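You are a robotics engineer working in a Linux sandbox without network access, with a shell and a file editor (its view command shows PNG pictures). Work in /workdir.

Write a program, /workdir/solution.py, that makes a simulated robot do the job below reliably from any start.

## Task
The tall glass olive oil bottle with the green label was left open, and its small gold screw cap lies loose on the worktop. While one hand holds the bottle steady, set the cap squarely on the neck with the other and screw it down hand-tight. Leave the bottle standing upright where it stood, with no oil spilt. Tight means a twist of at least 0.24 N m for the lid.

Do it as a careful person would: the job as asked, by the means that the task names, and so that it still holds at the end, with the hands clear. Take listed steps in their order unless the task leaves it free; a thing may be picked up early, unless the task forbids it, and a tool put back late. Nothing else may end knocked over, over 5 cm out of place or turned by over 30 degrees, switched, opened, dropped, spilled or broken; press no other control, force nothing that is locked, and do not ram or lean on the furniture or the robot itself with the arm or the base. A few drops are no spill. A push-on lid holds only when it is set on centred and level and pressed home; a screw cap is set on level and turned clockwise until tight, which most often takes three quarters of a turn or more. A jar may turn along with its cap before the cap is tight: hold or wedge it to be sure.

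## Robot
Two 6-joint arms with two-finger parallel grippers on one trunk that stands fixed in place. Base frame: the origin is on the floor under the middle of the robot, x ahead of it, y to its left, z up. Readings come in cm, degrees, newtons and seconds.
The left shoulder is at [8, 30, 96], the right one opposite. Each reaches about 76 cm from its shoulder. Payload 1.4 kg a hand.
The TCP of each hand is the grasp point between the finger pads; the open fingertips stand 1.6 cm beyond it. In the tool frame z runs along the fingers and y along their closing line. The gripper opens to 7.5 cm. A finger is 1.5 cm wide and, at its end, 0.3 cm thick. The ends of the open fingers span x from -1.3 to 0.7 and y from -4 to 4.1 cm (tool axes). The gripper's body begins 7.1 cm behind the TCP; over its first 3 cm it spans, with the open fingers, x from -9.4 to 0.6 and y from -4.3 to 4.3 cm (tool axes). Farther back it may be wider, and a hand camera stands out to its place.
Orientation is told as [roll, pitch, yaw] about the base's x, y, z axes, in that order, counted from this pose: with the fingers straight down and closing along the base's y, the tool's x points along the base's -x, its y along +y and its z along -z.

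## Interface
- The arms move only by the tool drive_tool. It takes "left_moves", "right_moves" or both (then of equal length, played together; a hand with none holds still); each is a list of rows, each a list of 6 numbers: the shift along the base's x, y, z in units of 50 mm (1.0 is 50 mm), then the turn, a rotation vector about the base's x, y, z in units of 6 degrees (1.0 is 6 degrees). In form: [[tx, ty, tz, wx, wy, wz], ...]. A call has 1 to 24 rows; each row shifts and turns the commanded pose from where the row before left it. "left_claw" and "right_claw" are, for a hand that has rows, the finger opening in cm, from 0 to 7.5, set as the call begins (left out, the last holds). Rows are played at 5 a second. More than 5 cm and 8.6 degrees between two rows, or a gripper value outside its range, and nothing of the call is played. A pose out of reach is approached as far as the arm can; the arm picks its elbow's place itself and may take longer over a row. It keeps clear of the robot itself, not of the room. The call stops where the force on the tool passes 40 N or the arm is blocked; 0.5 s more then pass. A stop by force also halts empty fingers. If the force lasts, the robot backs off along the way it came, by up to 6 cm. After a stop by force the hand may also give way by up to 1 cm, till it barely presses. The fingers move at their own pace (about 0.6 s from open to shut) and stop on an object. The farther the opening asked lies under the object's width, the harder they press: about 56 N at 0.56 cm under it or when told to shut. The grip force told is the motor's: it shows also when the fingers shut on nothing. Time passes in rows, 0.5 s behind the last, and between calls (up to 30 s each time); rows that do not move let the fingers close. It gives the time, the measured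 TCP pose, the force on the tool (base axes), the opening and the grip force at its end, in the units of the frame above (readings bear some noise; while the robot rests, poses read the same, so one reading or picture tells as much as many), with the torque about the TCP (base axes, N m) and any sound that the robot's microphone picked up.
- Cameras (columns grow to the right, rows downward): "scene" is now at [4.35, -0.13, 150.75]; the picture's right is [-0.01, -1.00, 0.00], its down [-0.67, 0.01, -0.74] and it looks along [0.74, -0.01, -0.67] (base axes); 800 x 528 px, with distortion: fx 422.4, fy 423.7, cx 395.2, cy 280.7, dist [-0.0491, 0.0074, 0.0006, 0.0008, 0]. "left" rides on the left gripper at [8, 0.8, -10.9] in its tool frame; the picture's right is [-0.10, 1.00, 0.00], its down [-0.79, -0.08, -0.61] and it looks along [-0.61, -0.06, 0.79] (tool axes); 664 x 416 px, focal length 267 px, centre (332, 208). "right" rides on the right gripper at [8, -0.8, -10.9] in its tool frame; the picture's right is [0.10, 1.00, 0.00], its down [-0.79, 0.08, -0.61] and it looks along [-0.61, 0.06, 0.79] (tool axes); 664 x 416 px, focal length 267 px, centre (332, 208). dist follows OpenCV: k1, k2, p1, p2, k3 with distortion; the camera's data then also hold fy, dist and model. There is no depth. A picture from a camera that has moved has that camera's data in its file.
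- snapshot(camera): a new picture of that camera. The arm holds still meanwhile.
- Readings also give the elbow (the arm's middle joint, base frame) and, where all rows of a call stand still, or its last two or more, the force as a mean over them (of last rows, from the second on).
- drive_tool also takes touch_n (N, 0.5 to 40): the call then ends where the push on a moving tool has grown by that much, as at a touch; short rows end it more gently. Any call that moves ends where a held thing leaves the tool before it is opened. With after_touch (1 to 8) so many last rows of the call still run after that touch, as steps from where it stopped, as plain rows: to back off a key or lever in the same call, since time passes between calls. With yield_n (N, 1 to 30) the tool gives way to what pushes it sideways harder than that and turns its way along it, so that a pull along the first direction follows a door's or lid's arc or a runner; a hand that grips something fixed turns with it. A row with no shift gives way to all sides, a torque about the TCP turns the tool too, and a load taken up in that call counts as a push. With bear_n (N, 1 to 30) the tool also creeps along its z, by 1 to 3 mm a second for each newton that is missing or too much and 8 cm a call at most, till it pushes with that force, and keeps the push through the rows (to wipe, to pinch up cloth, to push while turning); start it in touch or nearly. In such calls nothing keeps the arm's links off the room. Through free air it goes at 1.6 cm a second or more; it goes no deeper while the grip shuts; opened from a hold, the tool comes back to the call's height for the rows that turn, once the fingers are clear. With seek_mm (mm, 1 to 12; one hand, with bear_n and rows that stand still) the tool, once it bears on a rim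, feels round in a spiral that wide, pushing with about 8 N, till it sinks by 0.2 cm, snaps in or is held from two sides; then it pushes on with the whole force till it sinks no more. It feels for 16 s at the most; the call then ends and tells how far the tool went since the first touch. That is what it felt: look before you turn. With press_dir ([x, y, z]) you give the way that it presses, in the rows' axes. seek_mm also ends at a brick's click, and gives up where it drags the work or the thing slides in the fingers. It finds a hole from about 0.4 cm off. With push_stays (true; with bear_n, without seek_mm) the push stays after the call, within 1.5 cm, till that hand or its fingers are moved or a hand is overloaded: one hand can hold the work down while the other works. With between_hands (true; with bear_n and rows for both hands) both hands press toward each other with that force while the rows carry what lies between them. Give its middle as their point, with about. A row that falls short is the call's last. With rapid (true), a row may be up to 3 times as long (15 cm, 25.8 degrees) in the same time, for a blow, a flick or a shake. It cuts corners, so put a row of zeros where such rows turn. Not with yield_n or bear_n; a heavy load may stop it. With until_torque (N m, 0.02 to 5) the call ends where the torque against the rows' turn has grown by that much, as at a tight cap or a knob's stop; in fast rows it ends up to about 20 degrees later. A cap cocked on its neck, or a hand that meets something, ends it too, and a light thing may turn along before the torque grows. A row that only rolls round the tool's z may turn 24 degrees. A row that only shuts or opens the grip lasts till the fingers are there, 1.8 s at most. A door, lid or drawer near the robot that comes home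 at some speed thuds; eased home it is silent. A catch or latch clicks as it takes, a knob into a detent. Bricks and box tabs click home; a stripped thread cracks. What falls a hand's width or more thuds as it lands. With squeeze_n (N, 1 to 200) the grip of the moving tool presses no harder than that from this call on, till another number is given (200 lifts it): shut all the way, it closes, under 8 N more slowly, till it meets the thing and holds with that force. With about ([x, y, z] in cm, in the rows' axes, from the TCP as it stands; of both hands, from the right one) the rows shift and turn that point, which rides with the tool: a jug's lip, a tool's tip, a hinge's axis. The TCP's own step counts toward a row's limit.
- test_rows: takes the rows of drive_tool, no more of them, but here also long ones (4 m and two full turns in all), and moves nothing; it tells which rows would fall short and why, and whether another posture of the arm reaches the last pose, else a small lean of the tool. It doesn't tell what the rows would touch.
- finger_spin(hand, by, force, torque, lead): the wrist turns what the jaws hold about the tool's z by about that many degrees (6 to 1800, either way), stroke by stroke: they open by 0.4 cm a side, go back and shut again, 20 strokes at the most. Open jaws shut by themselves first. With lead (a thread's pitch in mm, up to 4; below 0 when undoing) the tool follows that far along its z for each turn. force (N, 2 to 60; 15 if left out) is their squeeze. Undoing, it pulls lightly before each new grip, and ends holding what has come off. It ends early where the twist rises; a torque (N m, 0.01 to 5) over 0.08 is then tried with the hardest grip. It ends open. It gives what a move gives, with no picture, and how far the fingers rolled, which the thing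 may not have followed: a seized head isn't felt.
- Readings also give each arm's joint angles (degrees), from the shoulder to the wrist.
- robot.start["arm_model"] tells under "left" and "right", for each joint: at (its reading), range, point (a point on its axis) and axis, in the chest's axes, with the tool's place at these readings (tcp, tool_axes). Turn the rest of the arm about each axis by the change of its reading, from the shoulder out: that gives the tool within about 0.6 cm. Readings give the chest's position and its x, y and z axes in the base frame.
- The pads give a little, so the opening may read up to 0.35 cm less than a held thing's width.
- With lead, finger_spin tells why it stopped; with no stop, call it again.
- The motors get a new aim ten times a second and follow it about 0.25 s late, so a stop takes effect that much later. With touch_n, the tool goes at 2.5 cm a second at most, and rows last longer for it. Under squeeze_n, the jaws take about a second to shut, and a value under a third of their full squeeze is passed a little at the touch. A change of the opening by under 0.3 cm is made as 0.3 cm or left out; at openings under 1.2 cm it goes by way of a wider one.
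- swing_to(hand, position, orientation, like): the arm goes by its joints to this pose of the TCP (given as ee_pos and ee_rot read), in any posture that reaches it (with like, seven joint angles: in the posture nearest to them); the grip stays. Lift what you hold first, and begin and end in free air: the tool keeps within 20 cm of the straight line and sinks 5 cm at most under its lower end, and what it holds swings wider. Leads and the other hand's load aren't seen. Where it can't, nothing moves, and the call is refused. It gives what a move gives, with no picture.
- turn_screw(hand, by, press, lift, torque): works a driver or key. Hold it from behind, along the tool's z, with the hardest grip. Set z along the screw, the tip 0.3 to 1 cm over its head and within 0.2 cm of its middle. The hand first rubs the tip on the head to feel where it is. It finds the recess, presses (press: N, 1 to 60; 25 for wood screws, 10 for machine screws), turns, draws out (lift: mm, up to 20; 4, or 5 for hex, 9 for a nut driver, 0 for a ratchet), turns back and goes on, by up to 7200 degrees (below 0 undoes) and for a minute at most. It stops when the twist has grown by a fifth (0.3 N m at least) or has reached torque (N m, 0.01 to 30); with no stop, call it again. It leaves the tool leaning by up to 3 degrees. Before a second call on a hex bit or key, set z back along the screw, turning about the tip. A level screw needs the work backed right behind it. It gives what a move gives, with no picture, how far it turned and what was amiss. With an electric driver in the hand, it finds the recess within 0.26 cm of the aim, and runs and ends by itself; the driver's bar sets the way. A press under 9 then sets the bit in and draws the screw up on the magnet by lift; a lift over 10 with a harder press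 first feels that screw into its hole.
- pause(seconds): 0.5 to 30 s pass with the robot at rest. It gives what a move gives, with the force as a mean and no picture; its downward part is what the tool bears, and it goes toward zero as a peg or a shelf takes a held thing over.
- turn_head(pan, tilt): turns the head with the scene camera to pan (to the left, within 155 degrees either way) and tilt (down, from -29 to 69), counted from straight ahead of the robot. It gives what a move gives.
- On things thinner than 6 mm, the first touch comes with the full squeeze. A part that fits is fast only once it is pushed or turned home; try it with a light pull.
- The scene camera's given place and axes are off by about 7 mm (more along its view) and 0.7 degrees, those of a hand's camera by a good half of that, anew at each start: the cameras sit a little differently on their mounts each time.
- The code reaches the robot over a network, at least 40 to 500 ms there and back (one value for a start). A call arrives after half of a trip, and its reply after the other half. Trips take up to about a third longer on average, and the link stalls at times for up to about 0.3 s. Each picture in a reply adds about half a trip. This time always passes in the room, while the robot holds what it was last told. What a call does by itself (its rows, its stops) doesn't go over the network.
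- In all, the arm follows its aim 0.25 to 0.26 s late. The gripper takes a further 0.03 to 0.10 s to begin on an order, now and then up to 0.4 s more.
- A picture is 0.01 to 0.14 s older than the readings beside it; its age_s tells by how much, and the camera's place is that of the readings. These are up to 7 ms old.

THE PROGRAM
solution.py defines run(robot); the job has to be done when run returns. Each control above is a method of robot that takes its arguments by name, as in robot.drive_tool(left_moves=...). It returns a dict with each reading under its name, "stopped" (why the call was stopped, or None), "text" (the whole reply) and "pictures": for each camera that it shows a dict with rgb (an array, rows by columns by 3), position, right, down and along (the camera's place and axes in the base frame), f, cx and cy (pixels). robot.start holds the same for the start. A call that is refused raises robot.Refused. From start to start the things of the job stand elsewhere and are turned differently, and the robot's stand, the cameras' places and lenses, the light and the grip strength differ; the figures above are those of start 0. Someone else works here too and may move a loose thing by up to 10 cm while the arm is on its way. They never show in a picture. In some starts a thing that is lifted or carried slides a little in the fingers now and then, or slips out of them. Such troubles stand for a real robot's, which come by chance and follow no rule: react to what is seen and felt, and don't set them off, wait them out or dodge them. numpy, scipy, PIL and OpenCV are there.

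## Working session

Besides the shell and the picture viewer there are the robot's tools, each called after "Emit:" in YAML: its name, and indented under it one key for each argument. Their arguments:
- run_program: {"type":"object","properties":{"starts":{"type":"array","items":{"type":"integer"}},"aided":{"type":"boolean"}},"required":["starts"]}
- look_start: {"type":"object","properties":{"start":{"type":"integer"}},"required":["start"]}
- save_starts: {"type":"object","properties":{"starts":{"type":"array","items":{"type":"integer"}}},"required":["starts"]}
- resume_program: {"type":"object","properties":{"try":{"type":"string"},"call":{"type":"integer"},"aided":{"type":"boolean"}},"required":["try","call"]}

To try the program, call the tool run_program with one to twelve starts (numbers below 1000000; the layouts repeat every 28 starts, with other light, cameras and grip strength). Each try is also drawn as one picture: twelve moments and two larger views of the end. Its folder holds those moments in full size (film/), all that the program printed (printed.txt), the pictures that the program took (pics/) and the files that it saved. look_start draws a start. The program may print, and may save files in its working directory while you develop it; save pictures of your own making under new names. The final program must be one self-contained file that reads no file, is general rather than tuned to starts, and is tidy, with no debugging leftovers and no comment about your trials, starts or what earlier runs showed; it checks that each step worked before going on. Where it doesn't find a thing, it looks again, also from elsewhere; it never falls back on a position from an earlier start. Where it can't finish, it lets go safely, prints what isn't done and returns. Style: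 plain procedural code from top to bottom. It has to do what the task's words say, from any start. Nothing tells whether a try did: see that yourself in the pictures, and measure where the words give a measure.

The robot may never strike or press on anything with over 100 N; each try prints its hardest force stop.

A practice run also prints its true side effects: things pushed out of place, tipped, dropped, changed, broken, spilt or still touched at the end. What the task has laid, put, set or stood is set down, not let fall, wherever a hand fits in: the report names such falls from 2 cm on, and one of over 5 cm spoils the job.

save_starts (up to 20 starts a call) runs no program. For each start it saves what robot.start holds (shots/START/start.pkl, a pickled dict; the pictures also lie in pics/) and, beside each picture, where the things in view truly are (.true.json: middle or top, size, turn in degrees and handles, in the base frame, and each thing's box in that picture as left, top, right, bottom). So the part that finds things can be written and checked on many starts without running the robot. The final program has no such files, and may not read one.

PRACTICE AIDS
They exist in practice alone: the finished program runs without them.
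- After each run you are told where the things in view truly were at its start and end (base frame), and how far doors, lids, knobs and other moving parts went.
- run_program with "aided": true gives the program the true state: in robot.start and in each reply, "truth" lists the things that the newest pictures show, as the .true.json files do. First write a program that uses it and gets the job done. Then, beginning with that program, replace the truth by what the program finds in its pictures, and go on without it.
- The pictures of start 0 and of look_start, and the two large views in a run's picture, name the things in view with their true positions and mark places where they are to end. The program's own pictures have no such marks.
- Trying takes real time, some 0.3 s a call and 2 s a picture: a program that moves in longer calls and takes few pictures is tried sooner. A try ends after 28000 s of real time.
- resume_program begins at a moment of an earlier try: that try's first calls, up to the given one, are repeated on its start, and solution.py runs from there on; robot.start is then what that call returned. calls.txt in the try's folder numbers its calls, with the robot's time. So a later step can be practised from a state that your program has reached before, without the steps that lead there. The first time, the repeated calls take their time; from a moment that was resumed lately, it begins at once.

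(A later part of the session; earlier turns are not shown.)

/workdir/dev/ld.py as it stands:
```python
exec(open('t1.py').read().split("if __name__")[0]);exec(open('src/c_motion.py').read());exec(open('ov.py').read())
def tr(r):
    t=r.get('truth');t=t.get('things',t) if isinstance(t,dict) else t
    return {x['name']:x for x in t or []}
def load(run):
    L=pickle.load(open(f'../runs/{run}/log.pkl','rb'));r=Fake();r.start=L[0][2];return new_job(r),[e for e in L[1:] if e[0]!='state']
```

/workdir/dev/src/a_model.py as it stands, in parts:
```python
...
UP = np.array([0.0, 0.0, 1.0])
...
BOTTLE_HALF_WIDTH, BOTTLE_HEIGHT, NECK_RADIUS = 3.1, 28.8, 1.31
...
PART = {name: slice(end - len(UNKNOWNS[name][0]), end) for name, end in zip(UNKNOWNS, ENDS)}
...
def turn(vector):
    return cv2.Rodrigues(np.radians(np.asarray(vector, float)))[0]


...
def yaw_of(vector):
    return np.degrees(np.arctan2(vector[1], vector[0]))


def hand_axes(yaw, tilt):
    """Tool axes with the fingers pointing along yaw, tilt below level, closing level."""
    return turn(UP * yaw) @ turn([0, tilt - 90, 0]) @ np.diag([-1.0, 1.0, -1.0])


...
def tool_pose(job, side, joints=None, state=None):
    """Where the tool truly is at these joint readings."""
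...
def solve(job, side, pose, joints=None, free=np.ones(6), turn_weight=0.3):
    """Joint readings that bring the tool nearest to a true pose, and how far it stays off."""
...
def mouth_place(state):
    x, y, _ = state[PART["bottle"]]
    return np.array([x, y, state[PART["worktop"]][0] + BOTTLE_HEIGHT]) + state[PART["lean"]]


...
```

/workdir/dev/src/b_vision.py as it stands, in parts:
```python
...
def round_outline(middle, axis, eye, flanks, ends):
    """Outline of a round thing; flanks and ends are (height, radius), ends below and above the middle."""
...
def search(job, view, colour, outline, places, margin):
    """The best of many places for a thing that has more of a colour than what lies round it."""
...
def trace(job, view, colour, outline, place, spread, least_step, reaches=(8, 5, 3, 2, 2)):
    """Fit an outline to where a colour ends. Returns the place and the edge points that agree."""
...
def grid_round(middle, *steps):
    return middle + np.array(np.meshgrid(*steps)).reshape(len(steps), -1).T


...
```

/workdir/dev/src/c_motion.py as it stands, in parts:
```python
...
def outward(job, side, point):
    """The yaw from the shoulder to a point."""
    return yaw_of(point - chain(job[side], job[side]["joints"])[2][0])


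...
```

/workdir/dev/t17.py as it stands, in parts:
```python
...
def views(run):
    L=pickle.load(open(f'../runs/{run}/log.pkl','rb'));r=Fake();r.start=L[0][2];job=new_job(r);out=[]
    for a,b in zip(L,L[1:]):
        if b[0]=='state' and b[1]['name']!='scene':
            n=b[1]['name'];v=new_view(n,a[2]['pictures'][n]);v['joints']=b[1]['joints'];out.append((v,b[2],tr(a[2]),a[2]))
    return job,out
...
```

View /tmp/m.png

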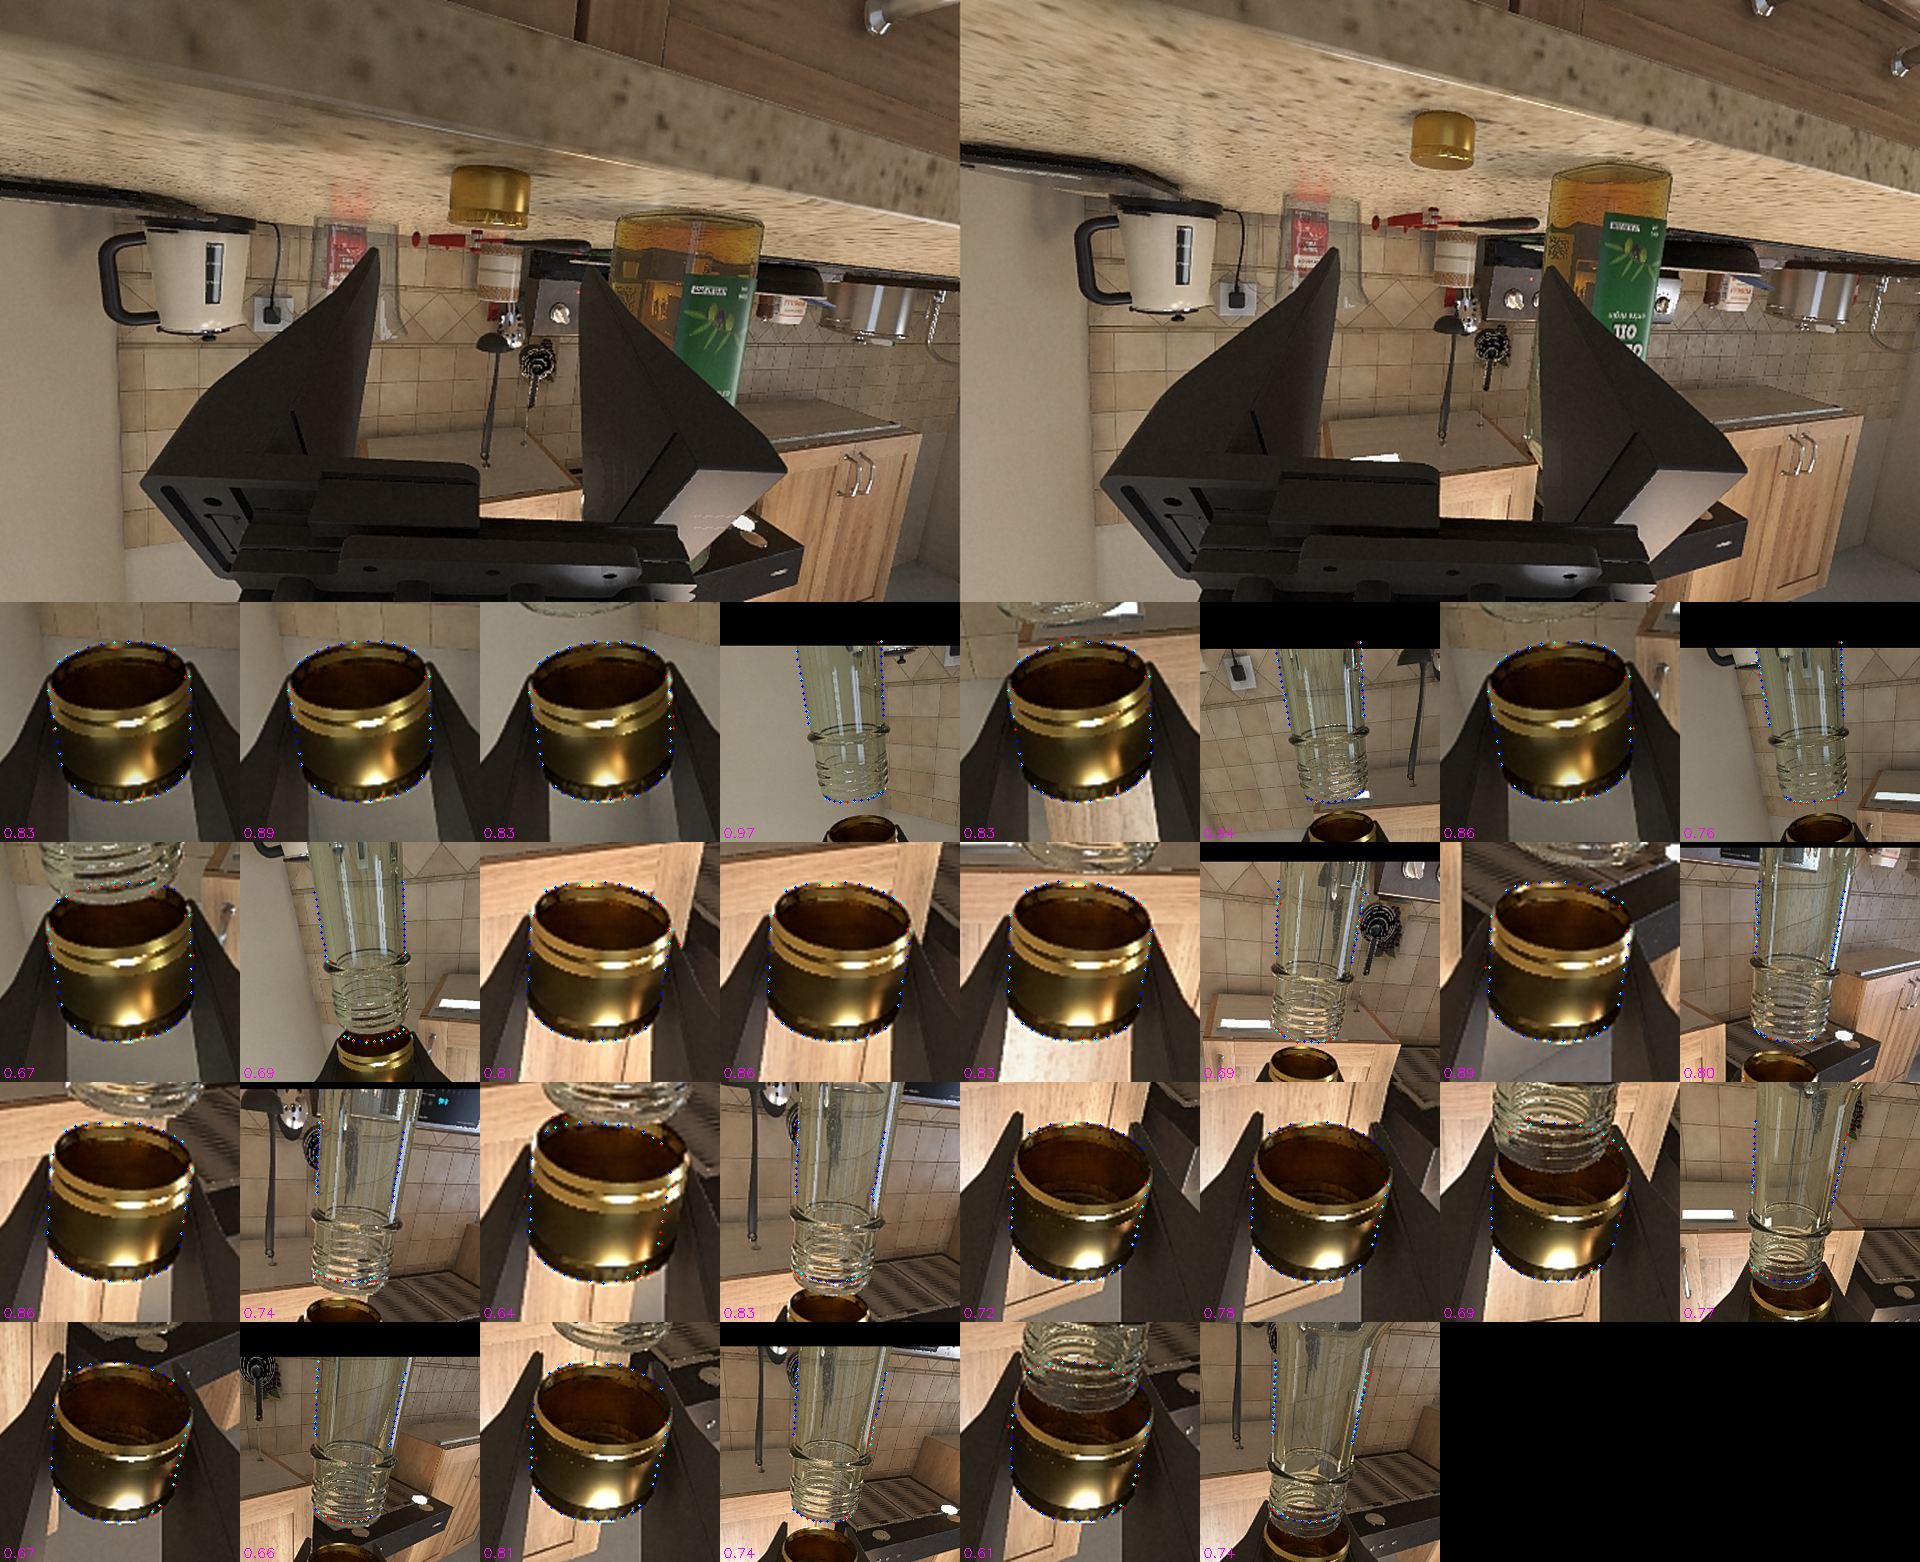

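```bash
cd /workdir/dev; sed -i 's/\blast\b/pr/g' t19.py; python3 t19.py
```

```text
008_start16 2  | 0.97 [-0.28  0.15  0.06] | 0.97 [-0.27  0.15  0.05] | prior 0.97 [-0.23  0.16  0.04]
008_start16 3  | 1.00 [-0.19  0.06 -0.04] | 1.00 [-0.17  0.07 -0.05] | prior 1.00 [-0.18  0.06 -0.04]
008_start16 4  | 1.00 [-0.13 -0.06 -0.05] | 1.00 [-0.13 -0.06 -0.05] | prior 1.00 [-0.11 -0.06 -0.05]
008_start16 5  | 0.81 [-0.15 -0.05 -0.04] | 0.78 [-0.18 -0.06 -0.04] | prior 0.81 [-0.14 -0.05 -0.05]
008_start17 2  | 1.00 [-0.11 -0.11  0.12] | 1.00 [-0.02 -0.08  0.07] | prior 1.00 [-0.01 -0.07  0.07]
008_start17 3  | 1.00 [-0.06 -0.03  0.01] | 1.00 [-0.08 -0.04  0.02] | prior 1.00 [-0.08 -0.04  0.02]
008_start17 4  | 1.00 [-0.59 -0.57  0.17] | 1.00 [-0.52 -0.55  0.13] | prior 1.00 [-0.59 -0.57  0.16]
008_start17 5  | 1.00 [-0.56 -0.32  0.07] | 1.00 [-0.57 -0.32  0.08] | prior 0.97 [-0.57 -0.32  0.08]
008_start17 6  | 1.00 [-1.29 -0.75  0.19] | 1.00 [-1.38 -0.78  0.23] | prior 1.00 [-1.32 -0.76  0.2 ]
008_start17 7  | 0.97 [-1.3  -0.48  0.31] | 0.97 [-1.3  -0.48  0.31] | prior 0.97 [-1.28 -0.47  0.31]
008_start17 8  | 1.00 [-1.33 -0.53  0.41] | 1.00 [-1.35 -0.54  0.42] | prior 1.00 [-1.27 -0.51  0.39]
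008_start17 9  | 0.97 [-1.25 -0.52  0.26] | 0.97 [-1.27 -0.53  0.27] | prior 0.97 [-1.25 -0.52  0.26]
008_start17 10  | 1.00 [-1.81 -0.96  0.4 ] | 1.00 [-1.84 -0.97  0.41] | prior 1.00 [-1.72 -0.94  0.35]
008_start17 11  | 0.92 [-1.71 -0.55  0.41] | 0.92 [-1.71 -0.55  0.41] | prior 0.94 [-1.69 -0.54  0.4 ]
008_start17 12  | 1.00 [-1.68 -0.46  0.48] | 1.00 [-1.75 -0.48  0.51] | prior 1.00 [-1.67 -0.45  0.47]
008_start17 13  | 0.94 [-1.68 -0.47  0.39] | 0.97 [-1.65 -0.46  0.38] | prior 0.97 [-1.65 -0.46  0.38]
010_start2 2  | 0.94 [-0.21  0.16 -0.04] | 0.92 [-0.24  0.14 -0.03] | prior 0.92 [-0.24  0.15 -0.03]
010_start2 3  | 0.97 [-0.07  0.    0.07] | 0.94 [-0.07  0.    0.07] | prior 0.94 [-0.08  0.    0.07]
010_start2 4  | 1.00 [ 0.04 -0.29 -0.07] | 1.00 [ 0.01 -0.28 -0.07] | prior 1.00 [-0.01 -0.26 -0.06]
010_start2 5  | 0.92 [-0.04  0.09  0.  ] | 0.89 [-0.06  0.1   0.01] | prior 0.89 [-0.02  0.08 -0.  ]
010_start17 2  | 1.00 [-0.04  0.   -0.04] | 1.00 [-0.07 -0.01 -0.03] | prior 1.00 [-0.07 -0.01 -0.03]
010_start17 3  | 0.97 [-0.07  0.01 -0.  ] | 0.97 [-0.1   0.    0.01] | prior 0.97 [-0.1   0.    0.01]
010_start17 4  | 1.00 [0.1  0.07 0.09] | 1.00 [0.1  0.07 0.09] | prior 1.00 [-0.08  0.    0.13]
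010_start17 5  | 0.81 [-0.19 -0.09 -0.07] | 0.78 [-0.17 -0.08 -0.08] | prior 0.75 [-0.19 -0.09 -0.07]
010_start16 2  | 0.97 [-0.17  0.18  0.02] | 1.00 [-0.15  0.19  0.01] | prior 1.00 [-0.12  0.19 -0.  ]
010_start16 3  | 1.00 [-0.1   0.05 -0.07] | 1.00 [-0.08  0.05 -0.07] | prior 1.00 [-0.09  0.05 -0.07]
010_start16 4  | 1.00 [-0.05  0.04  0.09] | 1.00 [-0.07  0.03  0.09] | prior 1.00 [-0.05  0.04  0.09]
010_start16 5  | 0.69 [ 1.37  0.72 -0.4 ] | 0.92 [-0.16 -0.   -0.02] | prior 0.92 [-0.13  0.01 -0.03]
```

```bash
cd /workdir/dev; cat > t20.py <<'EOF'
exec(open('t17.py').read().split("if __name__")[0])
exec(open('src/d_job.py').read())
def neck_outline(place, eye):
    return round_outline(place - 2.6 * UP, UP, eye, [(h, NECK_RADIUS) for h in np.linspace(-2.2, 0.0, 14)], [])
for run in ('008_start2','010_start2','010_start17','010_start16'):
    job,vs=views(run);cap=vs[-1][0]['name']
    for v,st,T,rep in [x for x in vs if x[0]['name']==cap][-4:]:
        job['state']=st;job['reply']=rep;p,R=tool_pose(job,cap,v['joints'])
        M=mouth_place(st);steps=np.arange(-0.8,0.81,0.1)
        M0=search(job,v,'glass',neck_outline,grid_round(M,steps,steps,[0]),0.15)
        n=trace(job,v,'glass',neck_outline,M0,[0.5,0.5,0.01],0.025,(4,3,2,2));Y=turn(-UP*yaw_of(R[:,2]))
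        n2=trace(job,v,'glass',neck_outline,M,[0.5,0.5,0.01],0.025,(6,4,3,2,2))
        print(run,round(yaw_of(R[:,2])),f"{n['share']:.2f}",Y@(n['place']-M),f"{n2['share']:.2f}",Y@(n2['place']-M))
job,vs=views('010_start16');job['state']=vs[-1][1]
print(np.array(job['robot'].start['arm_model']['left']['range']))
for xy in ((67,0),(67,5),(67,10),(62,0),(52,10)):
    job['state'][PART['bottle']]=[*xy,0];side='left' if xy[1]>2.5 else 'right';M=mouth_place(job['state']);s=outward(job,side,M)
    job[side]['limits'][0,2]=10
    for tilt in (3,0,-3,-6):
        print(xy,tilt,*[np.round([solve(job,side,(M+up*UP,hand_axes(s+d,tilt)),job[side]['at']*0+[0,40,60,0,0,0]*1 if 0 else None)[0][2] for d in (-25,-15,0,15,25)]) for up in (0,2.2,3.3)])
EOF
python3 t20.py
```

```text
008_start2 -43 1.00 [-0.09 -0.04  0.  ] 1.00 [-0.08 -0.04  0.  ]
008_start2 -21 0.42 [0.69 0.1  0.  ] 0.83 [-0.23  0.02  0.  ]
008_start2 1 0.35 [ 0.79 -0.42  0.  ] 0.89 [-0.21  0.05  0.  ]
008_start2 1 0.50 [ 0.79 -0.47  0.  ] 0.86 [-0.36  0.04  0.  ]
010_start2 -40 0.93 [-0.06 -0.14  0.  ] 0.93 [-0.07 -0.13  0.  ]
010_start2 -2 0.96 [-0.42 -0.04  0.  ] 0.96 [-0.43 -0.04  0.  ]
010_start2 -21 1.00 [-0.32 -0.08  0.  ] 1.00 [-0.31 -0.08  0.  ]
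010_start2 -21 0.96 [-0.29 -0.05  0.  ] 0.96 [-0.29 -0.05  0.  ]
010_start17 10 0.50 [-0.41 -0.5   0.  ] 0.93 [-0.32 -0.07  0.  ]
010_start17 46 0.89 [0.54 0.1  0.  ] 0.89 [0.51 0.1  0.  ]
010_start17 28 0.96 [ 0.88 -0.01  0.  ] 0.96 [ 0.84 -0.02  0.  ]
010_start17 28 0.50 [-0.28 -0.26  0.  ] 0.86 [-0.34  0.03  0.  ]
010_start16 13 0.93 [-0.2  -0.03  0.  ] 0.93 [-0.19 -0.03  0.  ]
010_start16 39 0.54 [-0.48 -0.22  0.  ] 0.88 [ 0.47 -0.03  0.  ]
010_start16 26 1.00 [ 0.79 -0.05  0.  ] 0.86 [-0.29  0.    0.  ]
010_start16 26 0.86 [-0.04 -0.04  0.  ] 0.79 [ 0.01 -0.04  0.  ]
[[-148.  173.]
 [ -88.  118.]
 [   0.    0.]
 [   2.  175.]
 [ -88.   88.]
 [   2.  178.]
 [-118.  118.]]
(67, 0) 3 [30. 23. 33. 22. 30.] [30. 30. 30. 30. 30.] [30. 30. 30. 30. 30.]
(67, 0) 0 [19. 37. 43. 37. 14.] [30. 18. 29. 21. 30.] [30. 30. 20. 30. 30.]
(67, 0) -3 [35. 45. 50. 45. 34.] [10. 33. 40. 32. 16.] [30. 22. 32. 20. 33.]
(67, 0) -6 [42. 51. 55. 50. 42.] [30. 42. 47. 41. 29.] [16. 35. 41. 35. 20.]
(67, 5) 3 [10. 32. 39. 32. 30.] [30. 32. 15. 32. 30.] [13. 30. 33. 30. 30.]
(67, 5) 0 [29. 42. 47. 42. 30.] [30. 26. 35. 27. 10.] [30. 30. 25. 28. 30.]
(67, 5) -3 [40. 49. 53. 49. 40.] [22. 38. 44. 39. 24.] [30. 30. 38. 31. 30.]
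(67, 5) -6 [46. 54. 58. 55. 47.] [36. 46. 51. 46. 37.] [27. 40. 46. 41. 28.]
(67, 10) 3 [36. 46. 50. 46. 36.] [10. 32. 39. 33. 27.] [12. 14. 31. 18. 30.]
(67, 10) 0 [45. 53. 57. 53. 45.] [31. 43. 48. 43. 32.] [15. 36. 42. 37. 17.]
(67, 10) -3 [51. 58. 62. 58. 52.] [42. 50. 54. 50. 42.] [35. 45. 50. 45. 36.]
(67, 10) -6 [56. 63. 66. 63. 57.] [48. 56. 59. 56. 49.] [43. 51. 56. 52. 44.]
(62, 0) 3 [51. 57. 61. 57. 50.] [40. 49. 53. 48. 40.] [33. 43. 48. 43. 32.]
(62, 0) 0 [57. 63. 66. 63. 57.] [48. 55. 59. 55. 48.] [43. 51. 54. 50. 43.]
(62, 0) -3 [62. 67. 70. 67. 62.] [55. 61. 64. 60. 54.] [50. 57. 60. 57. 50.]
(62, 0) -6 [66. 71. 74. 71. 66.] [60. 65. 68. 65. 59.] [56. 62. 65. 62. 56.]
(52, 10) 3 [91. 95. 97. 95. 92.] [85. 89. 91. 89. 86.] [82. 86. 88. 86. 83.]
(52, 10) 0 [ 95.  99. 100.  99.  96.] [90. 93. 95. 93. 90.] [87. 90. 92. 90. 87.]
(52, 10) -3 [ 99. 102. 104. 102.  99.] [93. 97. 99. 97. 94.] [91. 94. 96. 94. 91.]
(52, 10) -6 [102. 105. 107. 105. 102.] [ 97. 100. 102. 100.  97.] [94. 97. 99. 98. 95.]
```

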